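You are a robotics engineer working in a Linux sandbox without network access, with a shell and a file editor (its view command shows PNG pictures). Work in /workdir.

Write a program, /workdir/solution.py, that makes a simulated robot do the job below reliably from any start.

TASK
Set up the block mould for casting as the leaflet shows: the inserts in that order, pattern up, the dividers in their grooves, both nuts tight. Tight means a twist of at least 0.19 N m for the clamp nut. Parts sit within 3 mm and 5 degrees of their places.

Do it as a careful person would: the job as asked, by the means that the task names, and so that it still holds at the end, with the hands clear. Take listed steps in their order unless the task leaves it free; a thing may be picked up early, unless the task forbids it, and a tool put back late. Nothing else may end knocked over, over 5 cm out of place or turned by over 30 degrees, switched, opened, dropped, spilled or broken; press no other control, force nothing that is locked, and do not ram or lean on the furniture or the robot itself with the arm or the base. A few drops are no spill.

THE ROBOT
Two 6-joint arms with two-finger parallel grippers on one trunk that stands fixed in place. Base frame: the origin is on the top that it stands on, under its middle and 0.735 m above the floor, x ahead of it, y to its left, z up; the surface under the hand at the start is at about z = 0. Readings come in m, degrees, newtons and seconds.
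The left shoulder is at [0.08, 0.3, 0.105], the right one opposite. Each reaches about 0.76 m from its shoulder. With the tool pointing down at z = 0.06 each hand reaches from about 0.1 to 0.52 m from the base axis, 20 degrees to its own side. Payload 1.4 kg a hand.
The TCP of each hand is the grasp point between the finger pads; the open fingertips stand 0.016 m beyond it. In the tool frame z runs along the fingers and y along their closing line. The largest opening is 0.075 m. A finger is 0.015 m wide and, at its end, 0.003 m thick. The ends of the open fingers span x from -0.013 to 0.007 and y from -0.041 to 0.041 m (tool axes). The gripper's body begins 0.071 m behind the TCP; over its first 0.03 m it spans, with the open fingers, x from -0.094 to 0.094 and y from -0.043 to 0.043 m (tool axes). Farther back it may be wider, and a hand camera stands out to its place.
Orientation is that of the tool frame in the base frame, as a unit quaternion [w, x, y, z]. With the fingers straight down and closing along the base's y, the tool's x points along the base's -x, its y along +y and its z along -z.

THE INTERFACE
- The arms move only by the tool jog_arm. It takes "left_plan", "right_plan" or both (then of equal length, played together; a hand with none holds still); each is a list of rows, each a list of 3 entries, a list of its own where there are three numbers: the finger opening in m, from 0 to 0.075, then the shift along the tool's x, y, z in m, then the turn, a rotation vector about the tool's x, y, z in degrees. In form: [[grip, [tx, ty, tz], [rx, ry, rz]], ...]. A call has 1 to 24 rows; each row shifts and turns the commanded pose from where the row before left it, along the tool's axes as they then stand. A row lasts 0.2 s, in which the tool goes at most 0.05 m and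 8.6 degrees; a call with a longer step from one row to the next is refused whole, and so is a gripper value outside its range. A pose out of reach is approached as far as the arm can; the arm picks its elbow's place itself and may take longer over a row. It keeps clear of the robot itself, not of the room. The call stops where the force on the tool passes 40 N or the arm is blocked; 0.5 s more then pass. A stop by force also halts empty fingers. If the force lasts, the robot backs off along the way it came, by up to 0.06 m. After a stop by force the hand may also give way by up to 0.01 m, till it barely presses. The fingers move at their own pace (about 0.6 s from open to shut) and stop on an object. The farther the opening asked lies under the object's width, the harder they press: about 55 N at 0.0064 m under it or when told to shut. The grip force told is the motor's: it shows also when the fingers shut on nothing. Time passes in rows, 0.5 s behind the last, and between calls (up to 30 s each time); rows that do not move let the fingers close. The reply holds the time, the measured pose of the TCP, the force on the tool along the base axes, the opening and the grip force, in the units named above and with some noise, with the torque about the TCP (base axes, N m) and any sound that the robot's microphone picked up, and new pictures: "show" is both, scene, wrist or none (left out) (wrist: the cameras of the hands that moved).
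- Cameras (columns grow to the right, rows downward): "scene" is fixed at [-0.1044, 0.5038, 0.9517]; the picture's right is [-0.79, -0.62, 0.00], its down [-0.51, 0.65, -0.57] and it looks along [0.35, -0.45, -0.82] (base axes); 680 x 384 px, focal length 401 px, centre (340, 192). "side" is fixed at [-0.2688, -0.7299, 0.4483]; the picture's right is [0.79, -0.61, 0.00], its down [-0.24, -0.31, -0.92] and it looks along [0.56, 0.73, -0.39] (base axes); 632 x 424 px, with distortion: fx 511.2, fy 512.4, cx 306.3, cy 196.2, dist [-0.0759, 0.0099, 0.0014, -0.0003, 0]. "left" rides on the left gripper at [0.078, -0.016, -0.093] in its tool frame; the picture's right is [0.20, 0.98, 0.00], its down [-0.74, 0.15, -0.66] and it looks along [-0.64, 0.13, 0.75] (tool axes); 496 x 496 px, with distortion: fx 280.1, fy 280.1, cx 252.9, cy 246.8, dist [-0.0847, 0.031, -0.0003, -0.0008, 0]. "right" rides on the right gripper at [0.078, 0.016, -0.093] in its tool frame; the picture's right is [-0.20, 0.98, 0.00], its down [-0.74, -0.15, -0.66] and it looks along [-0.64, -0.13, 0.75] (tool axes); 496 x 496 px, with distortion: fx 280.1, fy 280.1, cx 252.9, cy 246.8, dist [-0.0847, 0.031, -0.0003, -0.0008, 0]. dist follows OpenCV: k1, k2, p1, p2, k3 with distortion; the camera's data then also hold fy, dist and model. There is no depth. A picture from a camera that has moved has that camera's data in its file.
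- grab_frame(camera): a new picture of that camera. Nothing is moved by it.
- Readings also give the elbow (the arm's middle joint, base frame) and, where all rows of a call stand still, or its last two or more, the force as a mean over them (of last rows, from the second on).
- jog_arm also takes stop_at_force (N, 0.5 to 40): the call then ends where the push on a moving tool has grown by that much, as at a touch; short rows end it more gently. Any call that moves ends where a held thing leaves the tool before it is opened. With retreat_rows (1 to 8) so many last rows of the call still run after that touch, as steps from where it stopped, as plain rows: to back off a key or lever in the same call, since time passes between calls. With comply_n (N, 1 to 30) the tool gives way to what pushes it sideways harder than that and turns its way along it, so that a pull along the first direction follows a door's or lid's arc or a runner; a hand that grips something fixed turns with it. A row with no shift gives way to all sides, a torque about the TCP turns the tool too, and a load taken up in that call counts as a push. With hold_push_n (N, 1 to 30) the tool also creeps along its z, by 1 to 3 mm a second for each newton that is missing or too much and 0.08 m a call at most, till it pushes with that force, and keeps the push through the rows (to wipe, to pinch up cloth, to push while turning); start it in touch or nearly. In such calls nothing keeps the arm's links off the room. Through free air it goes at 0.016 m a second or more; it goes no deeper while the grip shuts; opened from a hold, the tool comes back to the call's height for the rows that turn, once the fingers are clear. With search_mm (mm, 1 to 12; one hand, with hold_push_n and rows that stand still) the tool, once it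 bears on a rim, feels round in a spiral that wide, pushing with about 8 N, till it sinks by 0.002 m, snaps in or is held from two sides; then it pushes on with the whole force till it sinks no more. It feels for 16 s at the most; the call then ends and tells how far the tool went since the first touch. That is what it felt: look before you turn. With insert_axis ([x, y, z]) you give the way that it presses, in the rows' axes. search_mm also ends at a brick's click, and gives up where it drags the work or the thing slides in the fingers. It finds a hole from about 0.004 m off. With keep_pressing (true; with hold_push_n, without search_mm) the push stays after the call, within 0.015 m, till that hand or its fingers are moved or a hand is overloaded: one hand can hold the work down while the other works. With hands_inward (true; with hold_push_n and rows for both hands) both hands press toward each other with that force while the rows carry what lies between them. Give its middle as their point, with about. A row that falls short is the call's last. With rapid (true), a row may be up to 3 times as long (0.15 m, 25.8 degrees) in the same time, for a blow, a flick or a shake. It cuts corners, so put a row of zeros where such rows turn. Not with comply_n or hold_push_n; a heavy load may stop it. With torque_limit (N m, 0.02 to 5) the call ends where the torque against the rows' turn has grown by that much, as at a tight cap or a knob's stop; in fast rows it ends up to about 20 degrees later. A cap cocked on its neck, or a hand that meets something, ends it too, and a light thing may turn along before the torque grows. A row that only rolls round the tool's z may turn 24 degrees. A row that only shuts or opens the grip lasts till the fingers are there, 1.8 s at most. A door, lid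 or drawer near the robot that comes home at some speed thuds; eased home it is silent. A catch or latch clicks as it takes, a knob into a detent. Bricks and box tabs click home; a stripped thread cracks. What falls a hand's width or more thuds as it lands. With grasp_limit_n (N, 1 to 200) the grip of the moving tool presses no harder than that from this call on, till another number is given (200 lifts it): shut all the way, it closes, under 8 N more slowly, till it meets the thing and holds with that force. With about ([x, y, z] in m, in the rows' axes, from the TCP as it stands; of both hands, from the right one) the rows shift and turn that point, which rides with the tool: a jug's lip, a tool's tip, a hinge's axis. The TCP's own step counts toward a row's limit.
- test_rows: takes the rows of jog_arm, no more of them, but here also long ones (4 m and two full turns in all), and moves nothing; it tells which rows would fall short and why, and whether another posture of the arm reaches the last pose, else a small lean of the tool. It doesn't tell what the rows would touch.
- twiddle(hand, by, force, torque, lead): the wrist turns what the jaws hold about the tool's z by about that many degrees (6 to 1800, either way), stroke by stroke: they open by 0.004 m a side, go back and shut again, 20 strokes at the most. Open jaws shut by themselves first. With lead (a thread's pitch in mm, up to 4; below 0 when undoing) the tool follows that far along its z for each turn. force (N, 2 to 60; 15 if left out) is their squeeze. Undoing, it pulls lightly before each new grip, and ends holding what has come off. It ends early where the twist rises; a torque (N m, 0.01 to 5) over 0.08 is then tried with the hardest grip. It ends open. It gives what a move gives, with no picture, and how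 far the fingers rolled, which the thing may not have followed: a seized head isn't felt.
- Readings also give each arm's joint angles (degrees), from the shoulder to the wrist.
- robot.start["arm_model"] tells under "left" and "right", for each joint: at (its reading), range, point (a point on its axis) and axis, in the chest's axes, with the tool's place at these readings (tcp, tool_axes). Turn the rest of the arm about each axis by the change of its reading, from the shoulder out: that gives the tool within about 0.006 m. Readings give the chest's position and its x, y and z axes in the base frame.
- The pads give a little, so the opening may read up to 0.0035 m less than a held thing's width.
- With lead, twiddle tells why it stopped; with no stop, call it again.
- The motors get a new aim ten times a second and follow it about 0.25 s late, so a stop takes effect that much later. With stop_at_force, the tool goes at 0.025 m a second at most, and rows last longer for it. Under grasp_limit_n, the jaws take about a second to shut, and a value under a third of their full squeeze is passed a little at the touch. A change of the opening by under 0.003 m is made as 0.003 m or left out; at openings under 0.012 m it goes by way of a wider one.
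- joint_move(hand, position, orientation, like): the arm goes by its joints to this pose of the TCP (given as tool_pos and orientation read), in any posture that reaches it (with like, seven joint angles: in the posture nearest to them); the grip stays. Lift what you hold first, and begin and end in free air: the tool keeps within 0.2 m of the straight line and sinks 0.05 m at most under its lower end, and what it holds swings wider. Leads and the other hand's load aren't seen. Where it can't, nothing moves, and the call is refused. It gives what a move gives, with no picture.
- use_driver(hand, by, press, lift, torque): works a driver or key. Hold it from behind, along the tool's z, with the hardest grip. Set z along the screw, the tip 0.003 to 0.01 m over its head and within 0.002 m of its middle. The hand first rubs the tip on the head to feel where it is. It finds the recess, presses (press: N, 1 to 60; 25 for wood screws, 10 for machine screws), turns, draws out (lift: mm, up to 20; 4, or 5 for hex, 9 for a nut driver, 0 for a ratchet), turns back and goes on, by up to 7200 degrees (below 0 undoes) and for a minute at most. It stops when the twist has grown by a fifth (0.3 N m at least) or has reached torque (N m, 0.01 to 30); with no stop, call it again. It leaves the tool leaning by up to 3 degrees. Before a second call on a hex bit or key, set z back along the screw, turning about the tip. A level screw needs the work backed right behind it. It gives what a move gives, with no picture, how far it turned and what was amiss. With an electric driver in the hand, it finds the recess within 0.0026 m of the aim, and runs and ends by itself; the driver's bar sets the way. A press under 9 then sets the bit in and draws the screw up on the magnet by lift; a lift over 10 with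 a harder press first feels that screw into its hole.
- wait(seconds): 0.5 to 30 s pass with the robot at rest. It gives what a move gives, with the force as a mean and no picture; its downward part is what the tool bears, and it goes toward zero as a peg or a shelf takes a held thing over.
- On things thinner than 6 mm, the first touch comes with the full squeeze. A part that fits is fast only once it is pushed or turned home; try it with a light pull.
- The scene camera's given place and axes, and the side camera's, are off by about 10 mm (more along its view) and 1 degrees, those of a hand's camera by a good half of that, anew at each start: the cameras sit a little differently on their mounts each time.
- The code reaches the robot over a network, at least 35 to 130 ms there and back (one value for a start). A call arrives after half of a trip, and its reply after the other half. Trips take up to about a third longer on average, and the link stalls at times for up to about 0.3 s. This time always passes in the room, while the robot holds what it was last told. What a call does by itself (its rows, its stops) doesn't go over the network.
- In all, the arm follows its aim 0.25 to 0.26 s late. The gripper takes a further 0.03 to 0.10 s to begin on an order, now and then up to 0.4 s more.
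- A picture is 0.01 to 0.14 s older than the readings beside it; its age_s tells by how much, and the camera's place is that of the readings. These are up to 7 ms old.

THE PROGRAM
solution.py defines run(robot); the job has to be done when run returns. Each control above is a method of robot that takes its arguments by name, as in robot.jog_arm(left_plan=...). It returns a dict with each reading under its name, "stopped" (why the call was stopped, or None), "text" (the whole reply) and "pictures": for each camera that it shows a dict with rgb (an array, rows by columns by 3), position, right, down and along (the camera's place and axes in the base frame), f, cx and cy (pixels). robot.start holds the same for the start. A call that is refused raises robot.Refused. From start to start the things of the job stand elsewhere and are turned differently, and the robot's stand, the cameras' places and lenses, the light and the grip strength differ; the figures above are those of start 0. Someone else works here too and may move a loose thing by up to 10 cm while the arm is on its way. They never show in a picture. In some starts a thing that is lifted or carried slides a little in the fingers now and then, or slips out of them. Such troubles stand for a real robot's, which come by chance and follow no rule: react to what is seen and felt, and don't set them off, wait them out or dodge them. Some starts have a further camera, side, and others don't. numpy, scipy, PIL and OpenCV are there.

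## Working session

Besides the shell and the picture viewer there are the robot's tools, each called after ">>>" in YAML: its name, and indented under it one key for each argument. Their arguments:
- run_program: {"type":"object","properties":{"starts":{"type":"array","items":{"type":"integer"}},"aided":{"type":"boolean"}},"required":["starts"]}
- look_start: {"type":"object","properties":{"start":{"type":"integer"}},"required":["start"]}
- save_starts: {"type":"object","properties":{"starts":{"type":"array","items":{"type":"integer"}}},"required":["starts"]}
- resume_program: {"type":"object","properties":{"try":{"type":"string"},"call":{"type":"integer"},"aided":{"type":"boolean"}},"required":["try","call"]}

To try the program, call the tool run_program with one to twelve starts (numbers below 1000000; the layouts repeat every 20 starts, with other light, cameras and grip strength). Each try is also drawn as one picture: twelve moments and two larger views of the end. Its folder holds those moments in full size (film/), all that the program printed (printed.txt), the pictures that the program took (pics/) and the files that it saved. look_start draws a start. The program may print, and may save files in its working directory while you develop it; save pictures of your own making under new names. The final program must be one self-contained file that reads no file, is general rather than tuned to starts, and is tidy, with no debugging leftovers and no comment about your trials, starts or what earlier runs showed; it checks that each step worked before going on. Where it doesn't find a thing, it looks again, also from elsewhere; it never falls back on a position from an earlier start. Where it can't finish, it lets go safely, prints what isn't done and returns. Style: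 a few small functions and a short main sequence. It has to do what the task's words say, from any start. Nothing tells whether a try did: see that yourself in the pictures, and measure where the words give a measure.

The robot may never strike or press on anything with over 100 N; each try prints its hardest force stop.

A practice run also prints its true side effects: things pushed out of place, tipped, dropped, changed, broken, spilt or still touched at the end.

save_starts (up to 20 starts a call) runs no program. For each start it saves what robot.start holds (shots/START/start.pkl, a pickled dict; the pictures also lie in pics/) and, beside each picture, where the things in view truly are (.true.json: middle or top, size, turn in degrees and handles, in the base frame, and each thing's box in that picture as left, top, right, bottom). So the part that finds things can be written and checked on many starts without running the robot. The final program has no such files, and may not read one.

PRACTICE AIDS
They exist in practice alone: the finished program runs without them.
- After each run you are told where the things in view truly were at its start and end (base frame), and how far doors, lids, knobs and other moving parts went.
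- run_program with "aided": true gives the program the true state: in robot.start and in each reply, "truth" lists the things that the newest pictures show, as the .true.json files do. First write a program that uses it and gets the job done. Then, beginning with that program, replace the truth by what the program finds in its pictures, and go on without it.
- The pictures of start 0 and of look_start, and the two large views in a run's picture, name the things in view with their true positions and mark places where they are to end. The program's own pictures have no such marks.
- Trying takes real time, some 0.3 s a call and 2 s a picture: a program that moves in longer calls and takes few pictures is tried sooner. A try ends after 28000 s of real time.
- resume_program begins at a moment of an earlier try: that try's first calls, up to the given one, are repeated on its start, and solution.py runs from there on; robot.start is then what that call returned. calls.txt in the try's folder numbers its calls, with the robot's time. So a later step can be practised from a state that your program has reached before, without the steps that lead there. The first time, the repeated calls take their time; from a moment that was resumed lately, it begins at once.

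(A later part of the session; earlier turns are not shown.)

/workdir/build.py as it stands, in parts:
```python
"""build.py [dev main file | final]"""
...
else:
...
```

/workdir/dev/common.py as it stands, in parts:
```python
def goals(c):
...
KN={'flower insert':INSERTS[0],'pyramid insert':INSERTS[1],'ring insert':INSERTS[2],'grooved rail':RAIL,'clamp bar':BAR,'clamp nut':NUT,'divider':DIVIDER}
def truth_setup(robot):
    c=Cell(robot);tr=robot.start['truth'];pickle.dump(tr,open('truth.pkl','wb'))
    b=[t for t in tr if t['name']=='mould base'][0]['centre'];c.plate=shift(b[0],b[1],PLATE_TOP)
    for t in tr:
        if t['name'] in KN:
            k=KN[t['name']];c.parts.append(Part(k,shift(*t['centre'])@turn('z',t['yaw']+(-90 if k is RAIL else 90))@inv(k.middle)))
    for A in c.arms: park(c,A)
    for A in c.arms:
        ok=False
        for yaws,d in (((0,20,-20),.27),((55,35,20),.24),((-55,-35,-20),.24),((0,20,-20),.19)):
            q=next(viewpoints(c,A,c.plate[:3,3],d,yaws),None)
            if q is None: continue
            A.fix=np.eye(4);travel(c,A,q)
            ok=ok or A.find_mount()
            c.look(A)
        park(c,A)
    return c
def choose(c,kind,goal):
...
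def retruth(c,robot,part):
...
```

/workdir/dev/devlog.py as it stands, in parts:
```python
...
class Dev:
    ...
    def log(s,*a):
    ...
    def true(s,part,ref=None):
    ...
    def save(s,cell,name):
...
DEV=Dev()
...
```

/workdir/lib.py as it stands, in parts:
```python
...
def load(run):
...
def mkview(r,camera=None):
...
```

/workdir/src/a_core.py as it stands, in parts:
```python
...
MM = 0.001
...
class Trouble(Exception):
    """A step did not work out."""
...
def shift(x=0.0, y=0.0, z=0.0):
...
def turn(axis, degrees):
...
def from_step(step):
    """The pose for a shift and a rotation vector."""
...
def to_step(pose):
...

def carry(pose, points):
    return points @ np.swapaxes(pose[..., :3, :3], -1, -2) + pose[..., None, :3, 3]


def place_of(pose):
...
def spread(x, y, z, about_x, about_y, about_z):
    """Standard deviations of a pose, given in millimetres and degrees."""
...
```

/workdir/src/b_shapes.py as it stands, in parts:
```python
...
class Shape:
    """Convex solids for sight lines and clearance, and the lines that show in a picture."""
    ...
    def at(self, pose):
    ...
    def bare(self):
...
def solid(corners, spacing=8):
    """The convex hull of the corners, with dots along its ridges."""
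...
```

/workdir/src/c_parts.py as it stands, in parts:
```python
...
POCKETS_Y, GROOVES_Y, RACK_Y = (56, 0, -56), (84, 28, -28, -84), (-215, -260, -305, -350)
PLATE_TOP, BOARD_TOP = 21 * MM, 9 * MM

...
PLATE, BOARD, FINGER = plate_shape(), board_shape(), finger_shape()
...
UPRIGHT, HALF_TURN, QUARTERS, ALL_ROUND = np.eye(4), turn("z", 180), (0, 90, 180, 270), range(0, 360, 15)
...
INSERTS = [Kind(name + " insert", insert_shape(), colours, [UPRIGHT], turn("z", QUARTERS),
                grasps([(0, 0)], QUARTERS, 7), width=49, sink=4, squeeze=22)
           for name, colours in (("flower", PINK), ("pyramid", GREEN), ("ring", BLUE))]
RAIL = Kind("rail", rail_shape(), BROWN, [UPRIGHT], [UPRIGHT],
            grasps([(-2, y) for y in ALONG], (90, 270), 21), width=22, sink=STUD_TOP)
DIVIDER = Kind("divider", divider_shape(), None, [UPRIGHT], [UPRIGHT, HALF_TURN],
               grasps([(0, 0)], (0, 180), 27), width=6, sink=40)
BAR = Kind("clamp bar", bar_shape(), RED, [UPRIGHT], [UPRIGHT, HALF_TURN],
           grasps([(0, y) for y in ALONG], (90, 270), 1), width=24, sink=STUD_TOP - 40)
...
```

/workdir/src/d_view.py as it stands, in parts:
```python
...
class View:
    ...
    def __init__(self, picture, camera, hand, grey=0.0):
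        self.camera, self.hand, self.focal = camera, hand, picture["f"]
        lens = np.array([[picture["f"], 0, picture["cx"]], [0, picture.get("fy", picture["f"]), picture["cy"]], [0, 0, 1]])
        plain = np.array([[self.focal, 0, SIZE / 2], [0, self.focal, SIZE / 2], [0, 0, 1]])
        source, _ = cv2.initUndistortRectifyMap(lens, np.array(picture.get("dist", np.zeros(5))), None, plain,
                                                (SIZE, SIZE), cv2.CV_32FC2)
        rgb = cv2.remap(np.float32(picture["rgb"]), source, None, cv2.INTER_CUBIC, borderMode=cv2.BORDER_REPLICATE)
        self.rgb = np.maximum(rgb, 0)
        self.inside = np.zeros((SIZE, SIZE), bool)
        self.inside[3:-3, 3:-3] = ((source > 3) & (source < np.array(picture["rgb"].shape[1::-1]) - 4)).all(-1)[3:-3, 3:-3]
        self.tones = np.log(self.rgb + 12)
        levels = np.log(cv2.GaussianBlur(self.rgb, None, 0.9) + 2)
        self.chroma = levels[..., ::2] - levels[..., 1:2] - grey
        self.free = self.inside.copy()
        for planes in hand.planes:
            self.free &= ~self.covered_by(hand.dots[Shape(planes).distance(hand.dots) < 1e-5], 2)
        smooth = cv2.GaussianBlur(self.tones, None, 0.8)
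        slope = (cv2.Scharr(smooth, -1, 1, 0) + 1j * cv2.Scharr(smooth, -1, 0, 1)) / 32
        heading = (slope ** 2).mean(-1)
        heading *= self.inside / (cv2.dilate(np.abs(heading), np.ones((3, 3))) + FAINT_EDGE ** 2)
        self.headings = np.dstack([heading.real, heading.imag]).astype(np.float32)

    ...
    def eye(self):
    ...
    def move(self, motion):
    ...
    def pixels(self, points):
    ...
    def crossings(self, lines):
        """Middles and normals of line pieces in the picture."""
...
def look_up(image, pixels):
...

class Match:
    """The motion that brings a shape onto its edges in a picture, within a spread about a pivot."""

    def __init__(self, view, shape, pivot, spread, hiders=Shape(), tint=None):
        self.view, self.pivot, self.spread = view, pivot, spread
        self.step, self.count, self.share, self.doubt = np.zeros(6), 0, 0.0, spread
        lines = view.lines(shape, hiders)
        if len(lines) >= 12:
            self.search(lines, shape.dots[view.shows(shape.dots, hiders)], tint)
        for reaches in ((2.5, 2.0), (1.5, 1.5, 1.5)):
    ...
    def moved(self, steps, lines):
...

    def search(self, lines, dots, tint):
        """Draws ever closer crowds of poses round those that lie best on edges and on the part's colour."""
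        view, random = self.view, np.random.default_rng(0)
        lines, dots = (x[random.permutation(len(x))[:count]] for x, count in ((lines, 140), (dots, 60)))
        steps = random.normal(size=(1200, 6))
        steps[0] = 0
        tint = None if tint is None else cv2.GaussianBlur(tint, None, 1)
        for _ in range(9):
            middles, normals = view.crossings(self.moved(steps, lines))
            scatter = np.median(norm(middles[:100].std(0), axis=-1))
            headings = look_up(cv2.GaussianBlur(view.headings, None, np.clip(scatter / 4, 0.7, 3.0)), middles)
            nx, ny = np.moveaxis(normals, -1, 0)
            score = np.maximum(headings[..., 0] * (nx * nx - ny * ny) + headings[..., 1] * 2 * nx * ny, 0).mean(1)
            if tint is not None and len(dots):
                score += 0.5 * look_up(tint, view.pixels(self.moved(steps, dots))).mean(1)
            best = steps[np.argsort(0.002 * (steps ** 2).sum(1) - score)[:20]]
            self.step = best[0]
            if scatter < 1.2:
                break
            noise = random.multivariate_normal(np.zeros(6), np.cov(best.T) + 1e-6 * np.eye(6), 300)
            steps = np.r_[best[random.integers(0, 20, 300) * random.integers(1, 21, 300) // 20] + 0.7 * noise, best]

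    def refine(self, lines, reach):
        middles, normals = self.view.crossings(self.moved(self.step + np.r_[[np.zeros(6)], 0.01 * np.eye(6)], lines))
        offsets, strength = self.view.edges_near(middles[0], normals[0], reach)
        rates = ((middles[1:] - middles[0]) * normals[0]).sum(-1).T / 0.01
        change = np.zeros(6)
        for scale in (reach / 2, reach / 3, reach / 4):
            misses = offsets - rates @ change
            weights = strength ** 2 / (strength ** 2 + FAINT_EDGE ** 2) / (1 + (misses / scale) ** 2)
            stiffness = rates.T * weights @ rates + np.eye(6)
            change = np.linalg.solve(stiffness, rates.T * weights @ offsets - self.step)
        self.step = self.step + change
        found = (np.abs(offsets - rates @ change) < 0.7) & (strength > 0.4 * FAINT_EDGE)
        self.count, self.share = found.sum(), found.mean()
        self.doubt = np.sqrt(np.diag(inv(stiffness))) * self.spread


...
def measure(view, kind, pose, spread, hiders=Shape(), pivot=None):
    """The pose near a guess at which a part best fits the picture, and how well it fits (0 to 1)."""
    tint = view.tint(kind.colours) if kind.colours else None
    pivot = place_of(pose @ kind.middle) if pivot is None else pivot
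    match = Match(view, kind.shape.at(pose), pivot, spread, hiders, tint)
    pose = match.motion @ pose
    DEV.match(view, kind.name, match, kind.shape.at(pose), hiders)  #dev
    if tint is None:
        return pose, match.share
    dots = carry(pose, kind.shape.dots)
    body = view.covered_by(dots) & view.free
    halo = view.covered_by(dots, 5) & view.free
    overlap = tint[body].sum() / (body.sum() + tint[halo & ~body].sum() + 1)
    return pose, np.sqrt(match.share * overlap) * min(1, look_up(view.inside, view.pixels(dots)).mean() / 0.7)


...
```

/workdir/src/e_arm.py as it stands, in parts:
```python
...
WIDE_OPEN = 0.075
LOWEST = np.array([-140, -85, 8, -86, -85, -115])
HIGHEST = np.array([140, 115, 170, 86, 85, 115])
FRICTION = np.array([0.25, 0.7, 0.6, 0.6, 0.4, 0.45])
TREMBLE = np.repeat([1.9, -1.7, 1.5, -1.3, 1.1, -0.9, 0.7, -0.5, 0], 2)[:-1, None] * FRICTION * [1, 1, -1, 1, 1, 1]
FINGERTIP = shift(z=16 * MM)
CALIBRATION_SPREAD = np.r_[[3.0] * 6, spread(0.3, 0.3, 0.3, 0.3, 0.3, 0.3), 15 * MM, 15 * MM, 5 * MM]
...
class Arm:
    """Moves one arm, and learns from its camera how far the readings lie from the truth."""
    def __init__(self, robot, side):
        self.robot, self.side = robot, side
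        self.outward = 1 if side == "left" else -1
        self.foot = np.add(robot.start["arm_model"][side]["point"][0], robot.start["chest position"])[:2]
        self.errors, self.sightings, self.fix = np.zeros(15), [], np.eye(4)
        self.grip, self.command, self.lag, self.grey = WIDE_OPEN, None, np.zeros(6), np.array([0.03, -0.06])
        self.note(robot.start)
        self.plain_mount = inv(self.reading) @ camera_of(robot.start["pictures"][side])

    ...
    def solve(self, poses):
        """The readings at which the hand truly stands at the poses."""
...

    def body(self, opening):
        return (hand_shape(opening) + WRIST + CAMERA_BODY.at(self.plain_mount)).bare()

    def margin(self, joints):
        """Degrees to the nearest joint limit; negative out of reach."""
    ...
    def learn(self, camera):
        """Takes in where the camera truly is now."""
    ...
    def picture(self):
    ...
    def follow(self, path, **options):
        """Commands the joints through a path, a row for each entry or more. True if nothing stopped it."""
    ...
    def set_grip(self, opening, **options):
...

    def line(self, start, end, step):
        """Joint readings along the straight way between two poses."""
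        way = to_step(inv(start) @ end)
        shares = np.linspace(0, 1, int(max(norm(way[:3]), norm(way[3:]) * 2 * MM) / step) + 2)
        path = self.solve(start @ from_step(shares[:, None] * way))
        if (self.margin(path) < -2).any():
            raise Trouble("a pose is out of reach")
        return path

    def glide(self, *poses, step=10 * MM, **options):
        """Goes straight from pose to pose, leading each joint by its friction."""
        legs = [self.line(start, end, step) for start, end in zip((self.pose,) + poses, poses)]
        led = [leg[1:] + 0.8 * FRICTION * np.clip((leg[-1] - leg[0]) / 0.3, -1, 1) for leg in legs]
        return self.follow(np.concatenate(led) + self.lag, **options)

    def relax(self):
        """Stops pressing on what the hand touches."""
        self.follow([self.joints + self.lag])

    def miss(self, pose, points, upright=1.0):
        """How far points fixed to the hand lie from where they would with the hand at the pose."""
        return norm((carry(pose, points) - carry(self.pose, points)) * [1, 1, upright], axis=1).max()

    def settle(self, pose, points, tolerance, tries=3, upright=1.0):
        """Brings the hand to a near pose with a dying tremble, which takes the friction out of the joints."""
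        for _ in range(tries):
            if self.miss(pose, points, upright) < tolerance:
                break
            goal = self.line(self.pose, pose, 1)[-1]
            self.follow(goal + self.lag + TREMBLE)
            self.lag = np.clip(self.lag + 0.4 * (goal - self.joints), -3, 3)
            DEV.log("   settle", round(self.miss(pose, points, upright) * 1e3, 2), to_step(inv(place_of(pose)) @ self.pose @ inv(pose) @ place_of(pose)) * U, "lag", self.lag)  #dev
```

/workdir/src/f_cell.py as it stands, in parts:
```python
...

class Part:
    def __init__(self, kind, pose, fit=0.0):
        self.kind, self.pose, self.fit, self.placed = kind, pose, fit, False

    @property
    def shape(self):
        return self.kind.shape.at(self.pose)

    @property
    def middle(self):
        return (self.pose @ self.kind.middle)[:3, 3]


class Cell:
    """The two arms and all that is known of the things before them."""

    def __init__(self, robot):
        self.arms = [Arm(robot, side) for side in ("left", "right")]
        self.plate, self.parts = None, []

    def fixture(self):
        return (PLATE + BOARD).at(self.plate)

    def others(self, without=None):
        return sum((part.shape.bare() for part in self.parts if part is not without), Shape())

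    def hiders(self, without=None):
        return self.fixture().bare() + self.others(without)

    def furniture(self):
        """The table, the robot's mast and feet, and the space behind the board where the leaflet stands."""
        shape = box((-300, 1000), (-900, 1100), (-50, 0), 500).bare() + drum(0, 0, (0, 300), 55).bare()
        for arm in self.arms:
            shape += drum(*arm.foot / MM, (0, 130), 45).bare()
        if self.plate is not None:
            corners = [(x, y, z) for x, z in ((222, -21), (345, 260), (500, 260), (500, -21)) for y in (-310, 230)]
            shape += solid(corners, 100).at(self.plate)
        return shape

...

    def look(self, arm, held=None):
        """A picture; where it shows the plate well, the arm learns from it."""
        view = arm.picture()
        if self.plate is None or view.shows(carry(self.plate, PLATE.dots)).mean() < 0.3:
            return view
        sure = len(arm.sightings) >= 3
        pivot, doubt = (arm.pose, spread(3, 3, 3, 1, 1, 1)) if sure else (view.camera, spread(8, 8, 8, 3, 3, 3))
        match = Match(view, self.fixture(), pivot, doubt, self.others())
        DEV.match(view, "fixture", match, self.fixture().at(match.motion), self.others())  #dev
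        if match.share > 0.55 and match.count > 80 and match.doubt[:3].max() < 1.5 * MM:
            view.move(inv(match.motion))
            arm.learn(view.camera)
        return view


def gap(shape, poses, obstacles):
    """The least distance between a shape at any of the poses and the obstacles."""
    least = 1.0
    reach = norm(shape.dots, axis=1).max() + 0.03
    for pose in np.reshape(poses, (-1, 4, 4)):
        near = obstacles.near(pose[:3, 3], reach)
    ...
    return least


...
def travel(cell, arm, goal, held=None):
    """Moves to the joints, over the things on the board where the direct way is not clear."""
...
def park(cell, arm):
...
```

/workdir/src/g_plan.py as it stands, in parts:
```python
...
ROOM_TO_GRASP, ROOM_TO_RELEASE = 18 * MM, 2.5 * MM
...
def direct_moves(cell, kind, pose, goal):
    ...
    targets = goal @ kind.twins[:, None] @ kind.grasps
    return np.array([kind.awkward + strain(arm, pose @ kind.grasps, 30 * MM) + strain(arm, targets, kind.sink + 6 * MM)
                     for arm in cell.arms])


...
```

View /workdir/v/a.png

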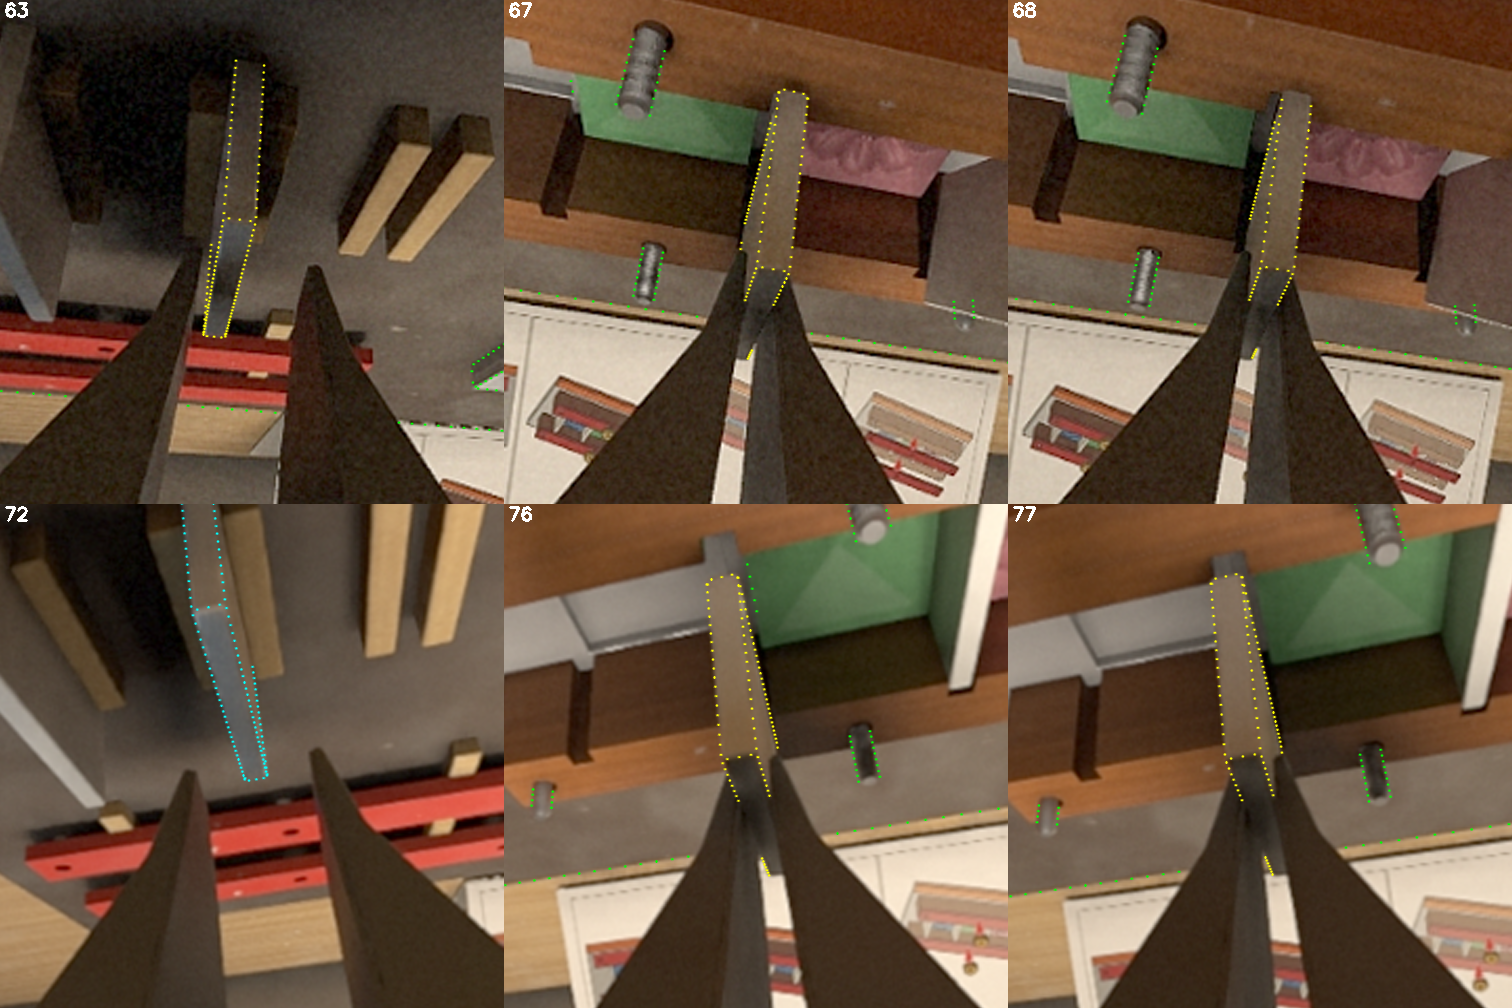

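```bash
cd /workdir; python3 - <<'EOF'
s=open('src/d_view.py').read()
a=s.index("    def search(self");b=s.index("    def refine(self")
s=s[:a]+'''    def search(self, lines, dots, tint):
        """Draws ever closer crowds of poses round those that lie best on edges and on the part's colour."""
        view, random = self.view, np.random.default_rng(0)
        lines = lines[np.argsort(random.exponential(size=len(lines)) / rarity(lines))[:140]]
        dots, weights = dots[random.permutation(len(dots))[:60]], rarity(lines)
        tint = None if tint is None else cv2.GaussianBlur(tint, None, 1)

        def ranked(steps, blur):
            middles, normals = view.crossings(self.moved(steps, lines))
            headings = look_up(cv2.GaussianBlur(view.headings, None, blur), middles)
            nx, ny = np.moveaxis(normals, -1, 0)
            score = np.maximum(headings[..., 0] * (nx * nx - ny * ny) + headings[..., 1] * 2 * nx * ny, 0) @ weights
            if tint is not None and len(dots):
                score += 0.5 * look_up(tint, view.pixels(self.moved(steps, dots))).mean(1)
            return steps[np.argsort(0.002 * (steps ** 2).sum(1) - score)]

        steps = np.r_[[np.zeros(6)], random.normal(size=(1200, 6))]
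        for _ in range(9):
            scatter = np.median(norm(view.pixels(self.moved(steps[:100], lines[:, 0])).std(0), axis=-1))
            best = ranked(steps, np.clip(scatter / 4, 0.7, 3.0))[:20]
            if scatter < 1.2:
                break
            noise = random.multivariate_normal(np.zeros(6), np.cov(best.T) + 1e-6 * np.eye(6), 300)
            steps = np.r_[best[random.integers(0, 20, 300) * random.integers(1, 21, 300) // 20] + 0.7 * noise, best]
        slides = np.linspace(-4, 4, 81)[:, None, None] * np.eye(6)[:3]
        self.step = ranked(best[0] + slides.reshape(-1, 6), 0.7)[0]

'''+s[b:]
s=s.replace("self.count, self.share = found.sum(), found.mean()","self.count, self.share = found.sum(), found @ rarity(lines)")
s=s.replace('''class Match:
''','''def rarity(lines):
    """Weights that let the few lines across a long part count nearly as much as the many along it."""
    ways = np.diff(lines, axis=1)[:, 0]
    ways /= norm(ways, axis=1, keepdims=True)
    weights = ((np.abs(ways @ ways.T) > 0.8).sum(1) + 8.0) ** -0.75
    return weights / weights.sum()


class Match:
''')
s=s.replace("pivot = place_of(pose @ kind.middle) if pivot is None else pivot","pivot = pose @ kind.middle if pivot is None else pivot")
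open('src/d_view.py','w').write(s)
EOF
cat > tb4.py <<'EOF'
from lib import *
exec(open('dev/common.py').read())
DEV.quiet=True
# rails and bars seen from the grasp approach: sensitivity to the starting guess
rng=np.random.default_rng(1)
for run in ('012_start3','012_start17','012_start18'):
    R=load(run)
    for r in R:
        nm=[m[0] for m in r['matches'] if m[0] in('rail','clamp bar','divider')]
        if not nm or not r['truth']: continue
        k={'rail':RAIL,'clamp bar':BAR,'divider':DIVIDER}[nm[0]]
        if abs(r['opening']-k.width-.018)>.002: continue
        t=min((t for t in r['truth'] if KN.get(t['name']) is k),key=lambda t:norm(t['centre']-r['pose'][:3,3]),default=None)
        if t is None: continue
        pose=shift(*t['centre'])@turn('z',t['yaw']+(-90 if k is RAIL else 90))@inv(k.middle)
        v=mkview(r);E=[];t0=time.time()
        for i in range(8):
            g=pose@from_step(rng.normal(size=6)*spread(3,3,1,0,0,1))
            p,fit=measure(v,k,g,spread(5,5,2,.7,.7,2));E.append(np.r_[to_step(inv(pose)@p)*U,fit])
        E=np.array(E);print(run[-3:],r['n'],nm[0],np.median(E,0),'max dev',np.abs(E-np.median(E,0)).max(0)[[0,1,2,6]],'%.2f'%((time.time()-t0)/8))
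EOF
python3 tb4.py
```

```text
rt3 36 rail [ 1.76  8.35 -1.39  0.57 -2.14 -0.07  0.82] max dev [1.15 0.42 0.24 0.09] 0.12
rt3 47 rail [-4.78  9.36  0.02 -0.22  0.71  0.27  0.74] max dev [ 2.62 14.89  2.    0.17] 0.12
rt3 58 divider [-2.75 -1.76 -3.07 -0.09  0.59 -0.03  0.77] max dev [0.96 0.7  0.89 0.03] 0.07
rt3 69 divider [ 0.96 -5.03 -2.21 -0.62 -0.15 -0.27  0.77] max dev [1.11 0.71 0.95 0.16] 0.08
rt3 78 divider [-3.34 -4.59 -3.25 -0.13 -0.02 -0.33  0.83] max dev [0.26 0.06 0.58 0.01] 0.08
rt3 87 divider [-1.32 -4.29 -2.49 -0.27 -0.15 -0.16  0.76] max dev [0.85 0.65 0.97 0.03] 0.08
rt3 96 clamp bar [-3.92 -6.58 -4.04 -1.03  0.69 -0.23  0.85] max dev [0.01 0.07 0.07 0.01] 0.10
t17 35 rail [ 3.33 -5.78 -0.62 -1.55 -1.42 -0.53  0.89] max dev [0.02 0.83 1.2  0.05] 0.11
t17 43 rail [ 2.52 -5.15 -2.86 -0.97 -0.06 -0.43  0.86] max dev [1.02 0.12 0.28 0.  ] 0.10
t17 52 divider [ 1.22 -4.04  1.21 -0.79 -0.44 -0.28  0.8 ] max dev [0.28 0.02 0.47 0.03] 0.08
t17 63 divider [ 5.01 -5.23  3.57 -1.65  0.04 -0.33  0.73] max dev [5.89 1.44 3.88 0.05] 0.09
t17 72 divider [-3.69 -3.42 -1.28 -0.8  -0.25 -0.24  0.76] max dev [3.91 7.8  1.63 0.12] 0.09
t17 83 divider [-1.35 -3.75 -1.53  0.06  0.14 -0.28  0.73] max dev [0.61 0.07 0.61 0.02] 0.08
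t17 94 clamp bar [-5.58 -2.49 -3.34  0.06 -0.03  0.01  0.86] max dev [0.03 1.15 0.58 0.03] 0.11
t17 105 clamp bar [-0.49 -8.65  0.96 -0.51 -0.15  0.13  0.9 ] max dev [0.01 6.73 0.71 0.05] 0.10
t18 33 rail [-5.91 -4.37 -1.   -0.51  0.04 -0.29  0.98] max dev [1.2  0.49 0.22 0.01] 0.10
```

```bash
cd /workdir; python3 - <<'EOF'
s=open('src/e_arm.py').read()
s=s.replace("LOWEST = np.array([-140, -85, 8,","LOWEST = np.array([-140, -85, 30,")
s=s.replace('''    def body(self, opening):''','''    def reach(self, poses):
        joints = self.solve(poses)
        if (self.margin(joints) < -3).any():
            raise Trouble("a pose is out of reach")
        return joints

    def body(self, opening):''')
a=s.index("    def line(self");b=s.index("    def relax(self")
s=s[:a]+'''    def glide(self, *poses, step=10 * MM, **options):
        """Goes straight from pose to pose, leading each joint by its friction."""
        legs = [self.reach(between(start, end, step)) for start, end in zip((self.pose,) + poses, poses)]
        led = [leg[1:] + 0.8 * FRICTION * np.clip((leg[-1] - leg[0]) / 0.3, -1, 1) for leg in legs]
        return self.follow(np.concatenate(led) + self.lag, **options)

    def shimmy(self, poses, pivot, sway, step):
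        """Goes from pose to pose while swaying about a pivot, so that a held part finds its way in."""
        way = np.concatenate([between(start, end, step)[1:] for start, end in zip(poses, poses[1:])])
        waves = np.sin(2 * np.pi * ((self.swayed + np.arange(len(way)))[:, None] / SWAY_ROWS + [0.25, 0, 0, 0, 0, 0]))
        path = self.reach(pivot @ from_step(waves * sway) @ inv(pivot) @ way)
        lead = 0.8 * FRICTION * np.clip(np.diff(path, axis=0, prepend=[self.joints]) / 0.08, -1, 1)
        self.swayed += len(way)
        return self.follow(path + lead + self.lag)

'''+s[b:]
s=s.replace("goal = self.line(self.pose, pose, 1)[-1]","goal = self.reach(pose)")
s=s.replace("FINGERTIP = ","SWAY_ROWS = np.array([8, 8, 8, 7, 7, 5.4])\nFINGERTIP = ")
s=s.replace("self.errors, self.sightings, self.fix = np.zeros(15), [], np.eye(4)","self.errors, self.sightings, self.fix, self.swayed = np.zeros(15), [], np.eye(4), 0")
open('src/e_arm.py','w').write(s)
s=open('src/a_core.py').read()
s=s.replace('''def carry(pose''','''def between(start, end, step):
    """Poses along the straight way, both ends included; a degree counts as a millimetre."""
    way = to_step(inv(start) @ end)
    count = int(max(norm(way[:3]), norm(way[3:]) * MM) / step) + 2
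    return start @ from_step(np.linspace(0, 1, count)[:, None] * way)


def carry(pose''')
open('src/a_core.py','w').write(s)
s=open('src/f_cell.py').read()
a=s.index("class Part:");b=s.index("    def furniture(self")
s=s[:a]+'''class Part:
    def __init__(self, kind, pose, fit=0.0):
        self.kind, self.pose, self.fit, self.placed = kind, pose, fit, False

    @property
    def shape(self):
        return self.kind.shape.at(self.pose)

    @property
    def middle(self):
        return (self.pose @ self.kind.middle)[:3, 3]


class Cell:
    """The two arms and all that is known of the things before them."""

    def __init__(self, robot):
        self.arms = [Arm(robot, side) for side in ("left", "right")]
        self.plate, self.board, self.parts = None, None, []

    def fixture(self):
        """What the cameras take their bearings from. Once work on the plate begins, it may shift on the board."""
        placed, board = [part.shape for part in self.parts if part.placed], BOARD.at(self.board)
        return sum(placed, PLATE.at(self.plate) + (board.bare() if placed else board))

    def loose(self, without=None):
        return sum((part.shape.bare() for part in self.parts if part is not without and not part.placed), Shape())

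    def hiders(self, without=None):
        return self.fixture().bare() + self.loose(without)

'''+s[b:]
s=s.replace("shape += solid(corners, 100).at(self.plate)","shape += solid(corners, 100).at(self.board)")
a=s.index("    def look(self");b=s.index("def gap(")
s=s[:a]+'''    def look(self, arm):
        """A picture; where it shows the mould well, the arm learns from it."""
        view = arm.picture()
        if self.plate is None or look_up(view.inside, view.pixels(carry(self.plate, PLATE.dots))).mean() < 0.3:
            return view
        sure = len(arm.sightings) >= 3
        pivot, doubt = (arm.pose, spread(3, 3, 3, 1, 1, 1)) if sure else (view.camera, spread(8, 8, 8, 3, 3, 3))
        match = Match(view, self.fixture(), pivot, doubt, self.loose())
        DEV.match(view, "fixture", match, self.fixture().at(match.motion), self.loose())  #dev
        if match.share > 0.5 and match.count > 80 and match.doubt[:3].max() < 1.5 * MM:
            view.move(inv(match.motion))
            arm.learn(view.camera)
            view.located = True
        return view


'''+s[b:]
open('src/f_cell.py','w').write(s)
s=open('src/d_view.py').read()
s=s.replace('self.camera, self.hand, self.focal = camera, hand, picture["f"]','self.camera, self.hand, self.focal, self.located = camera, hand, picture["f"], False')
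open('src/d_view.py','w').write(s)
s=open('src/g_plan.py').read()
s=s.replace("kind.sink + 6 * MM","kind.sink + 14 * MM")
open('src/g_plan.py','w').write(s)
s=open('dev/common.py').read()
s=s.replace("c.plate=shift(b[0],b[1],PLATE_TOP)","c.board=c.plate=shift(b[0],b[1],PLATE_TOP)")
open('dev/common.py','w').write(s)
s=open('src/c_parts.py').read()
s=s.replace("PLATE_TOP, BOARD_TOP = 21 * MM, 9 * MM","PLATE_TOP, BOARD_TOP = 21.5 * MM, 9.5 * MM")
open('src/c_parts.py','w').write(s)
EOF
cat > src/h_act.py <<'EOF'


# ---------------------------------------------------------------- a part in the hand

TIPS = np.array([[0, -0.02, 0.016], [0, 0.02, 0.016]])
PADS = shift(-3 * MM, 0, 9 * MM)


class Hold:
    """A part between the fingers. The pads leave it free only to slide along them and to pivot."""

    def __init__(self, cell, arm, part, grasp):
        self.cell, self.arm, self.part, self.grasp = cell, arm, part, grasp
        self.expected = self.in_hand = self.squared(inv(arm.pose) @ part.pose)

    def squared(self, in_hand):
        return from_step(to_step(in_hand @ self.grasp) * [1, 0, 1, 0, 1, 0]) @ inv(self.grasp)

    @property
    def pose(self):
        self.part.pose = self.arm.pose @ self.in_hand
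        return self.part.pose

    def hand_for(self, poses):
        return poses @ inv(self.in_hand)

    def check(self, moved=True):
        kind = self.part.kind
        if not kind.width - 4.5 * MM < self.arm.opening < kind.width + 2 * MM:
            raise Trouble("the %s is not in the fingers" % kind.name)
        if not moved:
            raise Trouble("the arm was stopped")

    def glance(self, touched=False):
        """Measures where the part is, in the hand and against the mould."""
        arm, kind, squash = self.arm, self.part.kind, np.eye(4)
        self.part.pose, view = self.pose, self.cell.look(arm)
        if kind in INSERTS:
            closing = self.in_hand[1, :3]
            squash[:3, :3] += ((arm.opening + 0.7 * MM) / kind.width - 1) * np.outer(closing, closing)
        fits = []
        for slide, pivot in ((1.2, 4 if touched else 1.2), (5, 7)):
            pose, fit = measure(view, kind, arm.pose @ self.expected @ squash, spread(slide, 0.25, slide * 0.7, 0.3, pivot, 0.3),
                                self.cell.hiders(self.part), arm.pose @ PADS)
            fits.append((fit, inv(arm.pose) @ pose @ inv(squash)))
        slid = fits[1][0] > fits[0][0] + 0.08
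        self.fit, self.in_hand = fits[1] if slid else fits[0]
        if slid or touched:
            self.expected = self.squared(self.in_hand)
        self.pose  #dev
        DEV.log("   held fit %.2f %.2f" % (fits[0][0], fits[1][0]), to_step(self.in_hand @ self.grasp) * U, DEV.true(self.part))  #dev
        return view

    def carry_to(self, pose):
        self.part.pose = self.pose
        travel(self.cell, self.arm, self.arm.reach(self.hand_for(pose)), self.part)
        self.check()

    def align(self, pose, tolerance):
        """Brings the part, by eye, to a pose in free air."""
        dots = self.part.kind.shape.dots
        for _ in range(4):
            self.glance()
            points, hand = carry(self.in_hand, dots[dots[:, 2] < MM]), self.hand_for(pose)
            miss = self.arm.miss(hand, points, 0.3)
            DEV.log("  off", to_step(inv(pose) @ self.pose) * U, miss * 1e3)  #dev
            if miss < 1.3 * tolerance:
                break
            if miss > 3 * MM:
                self.arm.glide(hand)
            self.arm.settle(hand, points, tolerance, 2, 0.3)
            self.check()

    def height(self, target):
        return (inv(target) @ self.pose)[2, 3]

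    def work_down(self, target, sway, until=0.0):
        """Sways the part down toward the target in short pushes. False where it is stuck above it."""
        stuck = 0
        while stuck < 4:
            before = self.height(target)
            push = (6 + 3 * stuck) * MM
            ends = shift(z=np.array([before, before - push])) @ self.hand_for(target)
            self.check(self.arm.shimmy(ends, shift(z=before) @ target, sway * (1 + 0.4 * stuck), push / 7.5))
            after = self.height(target)
            DEV.log("   down", stuck, to_step(inv(target) @ self.pose) * U, self.arm.reply[self.arm.side + "_contact_force"])  #dev
            stuck = stuck + 1 if before - after < 2 * MM else 0
            if after < until - 4 * MM or stuck and after < until + 4 * MM:
                return True
        return False

    def let_go(self):
        arm = self.arm
        arm.relax()
        self.part.pose = self.pose
        arm.set_grip(min(self.part.kind.width + 12 * MM, 54 * MM))
        arm.glide(shift(z=35 * MM) @ arm.pose)


def pick(cell, arm, part, grasp):
    kind = part.kind
    above = shift(z=part.shape.dots[:, 2].max() + 14 * MM - (part.pose @ grasp @ FINGERTIP)[2, 3])
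    arm.grip = kind.width + ROOM_TO_GRASP
    travel(cell, arm, arm.reach(above @ part.pose @ grasp))
    view = cell.look(arm)
    tilt = 0.7 if kind.length > 0.055 else 5
    pose, fit = max((measure(view, kind, part.pose, spread(slide, slide, 2, tilt, tilt, 2), cell.hiders(part)) for slide in (3, 7)),
                    key=lambda entry: entry[1])
    part.pose = pose
    DEV.log("  pick fit %.2f" % fit, DEV.true(part))  #dev
    if fit < 0.55:
        raise Trouble("the %s is not where it was" % kind.name)
    target = part.pose @ grasp
    if arm.miss(above @ target, TIPS) > 3 * MM:
        arm.glide(above @ target)
    if not arm.glide(target):
        raise Trouble("the fingers met something")
    arm.settle(target, TIPS, 1.8 * MM, 2)
    hold = Hold(cell, arm, part, grasp)
    arm.set_grip(0.0, grasp_limit_n=kind.squeeze)
    DEV.log("  closed", arm.opening, arm.reply[arm.side + "_gripper_force"], to_step(hold.in_hand @ grasp) * U)  #dev
    hold.check()
    hold.check(arm.glide(shift(z=25 * MM) @ arm.pose))
    return hold


# ---------------------------------------------------------------- seating the parts

def tipped(corner, x, y, z, about_x, about_y):
    """A part tipped about a bottom corner, so that this is lowest, and shifted; all in millimetres and degrees."""
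    pivot = shift(*np.multiply(corner, MM))
    return pivot @ shift(x * MM, y * MM, z * MM) @ turn("y", about_y) @ turn("x", -about_x) @ inv(pivot)


def seat_insert(hold, goal, target):
    """Dips one corner into the pocket, slides it against both walls and lays the insert flat."""
    over, dipped, slid, flat = (goal @ tipped((24.5, 24.5, 0), aside, aside, z, tilt, tilt) @ inv(goal) @ target
                                for aside, z, tilt in ((-2, 9, 3.5), (-2, 0, 3.5), (4, -1, 3.5), (4, -3, 0)))
    hold.align(over, 1.3 * MM)
    hold.check(hold.arm.glide(*hold.hand_for(np.array([dipped, slid, flat])), step=2 * MM))
    hold.glance(touched=True)
    return hold.height(target) < 2.2 * MM


def seat_on_posts(hold, goal, target):
    """Threads a rail or a bar on its stud and posts. A rail is kept outward, clear of the inserts."""
    sink, sway = hold.part.kind.sink, spread(1.3, 1.3, 0, 0, 0, 0.6)
    outward = shift(2 * MM if hold.part.kind is RAIL else 0)
    hold.align(shift(z=sink + 6 * MM) @ target, 1 * MM)
    return hold.work_down(target, sway, until=sink - 12 * MM) and hold.work_down(target @ outward, sway / 2)


def seat_divider(hold, goal, target):
    """Sways the corner next to the camera into its groove, slides it home and tips the other end in."""
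    near = goal if (inv(goal) @ hold.hand_for(target))[0, 0] > 0 else goal @ HALF_TURN
    over, dipped, slid, level, sunk = (near @ tipped((30, 0, 0), x, 0, z, 0, tilt) @ inv(near) @ target
                                       for x, z, tilt in ((-2.5, 46, 7), (-2.5, 33, 7), (3, 33, 7), (3, 32, 0), (2, 27, 0)))
    hold.align(over, 1 * MM)
    corner, arm = near @ shift(30 * MM, 0, 40 * MM), hold.arm
    hold.check(arm.shimmy(hold.hand_for(np.array([over, dipped])), corner, spread(0, 2.5, 0, 0, 0, 0), 0.55 * MM))
    hold.glance(True); DEV.log("  dipped", DEV.true(hold.part, target))  #dev
    hold.check(arm.shimmy(hold.hand_for(np.array([dipped, slid, level, sunk])), corner, spread(0, 1, 0, 0, 0, 1.5), 0.8 * MM))
    hold.glance(touched=True)
    DEV.log("  sunk", DEV.true(hold.part, target))  #dev
    return hold.height(target) < 36 * MM and hold.work_down(target, spread(0.5, 1, 0, 0, 0.5, 0.5))
EOF
cat > dev/m2.py <<'EOF'
def put(c,robot,kind,goal,state):
    part,arm,grasp,target=choose(c,kind,goal);state['part']=part
    if arm is None: raise RuntimeError('no move')
    if state.get('arm') not in(None,arm): park(c,state['arm'])
    state['arm']=arm
    hold=pick(c,arm,part,grasp)
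    seat=seat_insert if kind in INSERTS else seat_divider if kind is DIVIDER else seat_on_posts
    over=shift(z=kind.sink+13*MM)@target
    hold.glance()
    hold.carry_to(over)
    for k in range(5):
        if seat(hold,goal,target): break
        DEV.log('RETRY',kind.name,DEV.true(part,target))
        arm.glide(hold.hand_for(over),step=5*MM);hold.glance(True)
    else: raise RuntimeError('stuck')
    hold.let_go()
    v=c.look(arm);pose,fit=measure(v,kind,target,spread(1,1,2,2,2,1),c.hiders(part))
    part.pose,fit2=measure(v,kind,target,spread(.6,.6,.05,.05,.05,.4),c.hiders(part));part.placed=True
    DEV.log('RESULT',kind.name,round(fit,2),round(fit2,2),to_step(inv(target)@pose)*U,(to_step(inv(target)@part.pose)*U)[[0,1,5]],DEV.true(part,target))
    DEV.save(c,'placed '+kind.name)
def run(robot):
    c=truth_setup(robot);DEV.save(c,'setup');state={}
    for kind,goal in goals(c)[:11]:
        for k in range(3):
            try: put(c,robot,kind,goal,state);break
            except Trouble as e:
                DEV.log('TROUBLE',e);A=state['arm'];A.set_grip(min(WIDE_OPEN,kind.width+15*MM));A.glide(shift(z=.03)@A.pose);park(c,A)
                if not retruth(c,robot,state['part']): return
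        else: return
EOF
python3 build.py dev/m2.py
```

```text
1204 lines
```

>>> run_program:
  starts: [3,17,18,0]
  aided: true

```text
start 3: the program ran to its end; ended at 434 s after 243 calls; force stops 0; side effects: mould rail1 is still touched; picture: runs/013_start3/film.png
truly, at the start (base frame, m): flower insert middle [0.131, 0.177, 0.01], turned -26.0 degrees; pyramid insert middle [0.234, 0.391, 0.019], turned -180.0 degrees; ring insert middle [0.276, 0.141, 0.019], turned 105.0 degrees; grooved rail middle [0.343, 0.376, 0.029], turned 104.0 degrees; clamp bar middle [0.38, -0.34, 0.021], turned -91.0 degrees; grooved rail middle [0.46, 0.246, 0.029], turned 69.0 degrees; clamp bar middle [0.44, -0.34, 0.021], turned -89.0 degrees; divider middle [0.26, -0.255, 0.029], turned -90.0 degrees; divider middle [0.26, -0.3, 0.029], turned -90.0 degrees; divider middle [0.26, -0.345, 0.029], turned -90.0 degrees; divider middle [0.26, -0.39, 0.029], turned -90.0 degrees; clamp nut middle [0.173, -0.476, 0.017], turned 123.0 degrees; clamp nut middle [0.325, -0.298, 0.017], turned 123.0 degrees; block mould work board middle [0.35, -0.04, 0.011], turned -90.0 degrees; mould base middle [0.33, -0.04, 0.045], turned -90.0 degrees; leaflet middle [0.654, -0.066, 0.133], turned -87.0 degrees
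truly, at the end (base frame, m): flower insert middle [0.331, 0.016, 0.027], turned -90.0 degrees; pyramid insert middle [0.33, -0.039, 0.027], turned 180.0 degrees; ring insert middle [0.33, -0.096, 0.027], turned 90.0 degrees; grooved rail middle [0.366, -0.04, 0.042], turned 90.0 degrees; clamp bar middle [0.38, -0.34, 0.021], turned -91.0 degrees; grooved rail middle [0.292, -0.064, 0.122], turned -90.0 degrees; clamp bar middle [0.44, -0.34, 0.021], turned -89.0 degrees; divider middle [0.26, -0.255, 0.029], turned -90.0 degrees; divider middle [0.26, -0.3, 0.029], turned -90.0 degrees; divider middle [0.26, -0.345, 0.029], turned -90.0 degrees; divider middle [0.26, -0.39, 0.029], turned -90.0 degrees; clamp nut middle [0.173, -0.476, 0.017], turned 123.0 degrees; clamp nut middle [0.325, -0.298, 0.017], turned 123.0 degrees; mould base middle [0.33, -0.04, 0.045], turned -90.0 degrees; block mould work board middle [0.35, -0.04, 0.011], turned -90.0 degrees; leaflet middle [0.654, -0.066, 0.133], turned -87.0 degrees
EXC

start 17: the program ran to its end; ended at 355 s after 190 calls; force stops 0; side effects: mould rail1 is still touched; picture: runs/013_start17/film.png
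truly, at the start (base frame, m): flower insert middle [0.252, 0.23, 0.019], turned -20.0 degrees; pyramid insert middle [0.316, 0.46, 0.019], turned 58.0 degrees; ring insert middle [0.156, 0.481, 0.01], turned -8.0 degrees; grooved rail middle [0.402, 0.405, 0.029], turned -89.0 degrees; clamp bar middle [0.43, -0.19, 0.021], turned -91.0 degrees; grooved rail middle [0.454, 0.516, 0.029], turned -97.0 degrees; clamp bar middle [0.49, -0.19, 0.021], turned -89.0 degrees; divider middle [0.31, -0.105, 0.029], turned -90.0 degrees; divider middle [0.31, -0.15, 0.029], turned -90.0 degrees; divider middle [0.31, -0.195, 0.029], turned -90.0 degrees; divider middle [0.31, -0.24, 0.029], turned -90.0 degrees; clamp nut middle [0.247, -0.309, 0.017], turned -136.0 degrees; clamp nut middle [0.362, -0.338, 0.017], turned -15.0 degrees; mould base middle [0.38, 0.11, 0.045], turned -90.0 degrees; block mould work board middle [0.4, 0.11, 0.011], turned -90.0 degrees; leaflet middle [0.703, 0.128, 0.133], turned -91.0 degrees
truly, at the end (base frame, m): flower insert middle [0.381, 0.167, 0.027], turned -90.0 degrees; pyramid insert middle [0.381, 0.111, 0.027], turned 0.0 degrees; ring insert middle [0.381, 0.054, 0.027], turned -90.0 degrees; grooved rail middle [0.402, 0.405, 0.029], turned -89.0 degrees; clamp bar middle [0.43, -0.19, 0.021], turned -91.0 degrees; grooved rail middle [0.417, 0.105, 0.117], turned 91.0 degrees; clamp bar middle [0.49, -0.19, 0.021], turned -89.0 degrees; divider middle [0.31, -0.105, 0.029], turned -90.0 degrees; divider middle [0.31, -0.15, 0.029], turned -90.0 degrees; divider middle [0.31, -0.195, 0.029], turned -90.0 degrees; divider middle [0.31, -0.24, 0.029], turned -90.0 degrees; clamp nut middle [0.247, -0.309, 0.017], turned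 -136.0 degrees; clamp nut middle [0.362, -0.338, 0.017], turned -15.0 degrees; mould base middle [0.38, 0.11, 0.045], turned -90.0 degrees; block mould work board middle [0.4, 0.11, 0.011], turned -90.0 degrees; leaflet middle [0.703, 0.128, 0.133], turned -91.0 degrees
EXC

start 18: the program ran to its end; ended at 677 s after 380 calls; force stops 0; side effects: none; picture: runs/013_start18/film.png
truly, at the start (base frame, m): flower insert middle [0.245, 0.142, 0.019], turned -133.0 degrees; pyramid insert middle [0.235, 0.307, 0.019], turned 173.0 degrees; ring insert middle [0.249, 0.032, 0.019], turned -107.0 degrees; grooved rail middle [0.402, 0.255, 0.029], turned -89.0 degrees; clamp bar middle [0.43, -0.34, 0.021], turned -91.0 degrees; grooved rail middle [0.503, 0.225, 0.029], turned 54.0 degrees; clamp bar middle [0.49, -0.34, 0.021], turned -89.0 degrees; divider middle [0.31, -0.255, 0.029], turned -90.0 degrees; divider middle [0.31, -0.3, 0.029], turned -90.0 degrees; divider middle [0.31, -0.345, 0.029], turned -90.0 degrees; divider middle [0.31, -0.39, 0.029], turned -90.0 degrees; clamp nut middle [0.179, -0.131, 0.008], turned -146.0 degrees; clamp nut middle [0.375, -0.387, 0.017], turned 150.0 degrees; block mould work board middle [0.4, -0.04, 0.011], turned -90.0 degrees; mould base middle [0.38, -0.04, 0.045], turned -90.0 degrees; leaflet middle [0.711, -0.063, 0.133], turned -89.0 degrees
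truly, at the end (base frame, m): flower insert middle [0.38, 0.016, 0.027], turned 180.0 degrees; pyramid insert middle [0.38, -0.04, 0.027], turned 90.0 degrees; ring insert middle [0.38, -0.096, 0.027], turned -90.0 degrees; grooved rail middle [0.416, -0.04, 0.042], turned 90.0 degrees; clamp bar middle [0.418, -0.04, 0.066], turned 90.0 degrees; grooved rail middle [0.343, -0.04, 0.042], turned -90.0 degrees; clamp bar middle [0.342, -0.04, 0.066], turned 90.0 degrees; divider middle [0.379, 0.044, 0.042], turned -90.0 degrees; divider middle [0.38, -0.012, 0.042], turned -90.0 degrees; divider middle [0.38, -0.068, 0.042], turned -90.0 degrees; divider middle [0.379, -0.124, 0.042], turned -90.0 degrees; clamp nut middle [0.179, -0.131, 0.008], turned -146.0 degrees; clamp nut middle [0.375, -0.387, 0.017], turned 150.0 degrees; mould base middle [0.38, -0.04, 0.045], turned -90.0 degrees; block mould work board middle [0.4, -0.04, 0.011], turned -90.0 degrees; leaflet middle [0.711, -0.063, 0.133], turned -89.0 degrees

start 0: the program ran to its end; ended at 435 s after 233 calls; force stops 0; side effects: mould ring is still touched; picture: runs/013_start0/film.png
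truly, at the start (base frame, m): flower insert middle [0.171, 0.205, 0.019], turned -82.0 degrees; pyramid insert middle [0.162, 0.373, 0.017], turned 146.0 degrees; ring insert middle [0.15, -0.075, 0.014], turned 90.0 degrees; grooved rail middle [0.341, 0.423, 0.029], turned -85.0 degrees; clamp bar middle [0.38, -0.29, 0.021], turned -91.0 degrees; grooved rail middle [0.506, 0.352, 0.029], turned 165.0 degrees; clamp bar middle [0.44, -0.29, 0.021], turned -89.0 degrees; divider middle [0.26, -0.205, 0.029], turned -90.0 degrees; divider middle [0.26, -0.25, 0.029], turned -90.0 degrees; divider middle [0.26, -0.295, 0.029], turned -90.0 degrees; divider middle [0.26, -0.34, 0.029], turned -90.0 degrees; clamp nut middle [0.16, -0.415, 0.01], turned 81.0 degrees; clamp nut middle [0.355, -0.449, 0.011], turned -164.0 degrees; mould base middle [0.33, 0.01, 0.045], turned -90.0 degrees; block mould work board middle [0.35, 0.01, 0.011], turned -90.0 degrees; leaflet middle [0.653, -0.005, 0.133], turned -90.0 degrees
truly, at the end (base frame, m): flower insert middle [0.331, 0.067, 0.027], turned -90.0 degrees; pyramid insert middle [0.33, 0.011, 0.03], turned -179.0 degrees; ring insert middle [0.329, -0.036, 0.045], turned 1.0 degrees; grooved rail middle [0.341, 0.423, 0.029], turned -85.0 degrees; clamp bar middle [0.38, -0.29, 0.021], turned -91.0 degrees; grooved rail middle [0.507, 0.352, 0.029], turned 165.0 degrees; clamp bar middle [0.44, -0.29, 0.021], turned -89.0 degrees; divider middle [0.26, -0.205, 0.029], turned -90.0 degrees; divider middle [0.26, -0.25, 0.029], turned -90.0 degrees; divider middle [0.26, -0.295, 0.029], turned -90.0 degrees; divider middle [0.26, -0.34, 0.029], turned -90.0 degrees; clamp nut middle [0.16, -0.414, 0.01], turned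 81.0 degrees; clamp nut middle [0.355, -0.449, 0.011], turned -164.0 degrees; mould base middle [0.33, 0.01, 0.045], turned -90.0 degrees; block mould work board middle [0.35, 0.01, 0.011], turned -90.0 degrees; leaflet middle [0.653, -0.005, 0.133], turned -90.0 degrees
EXC
```

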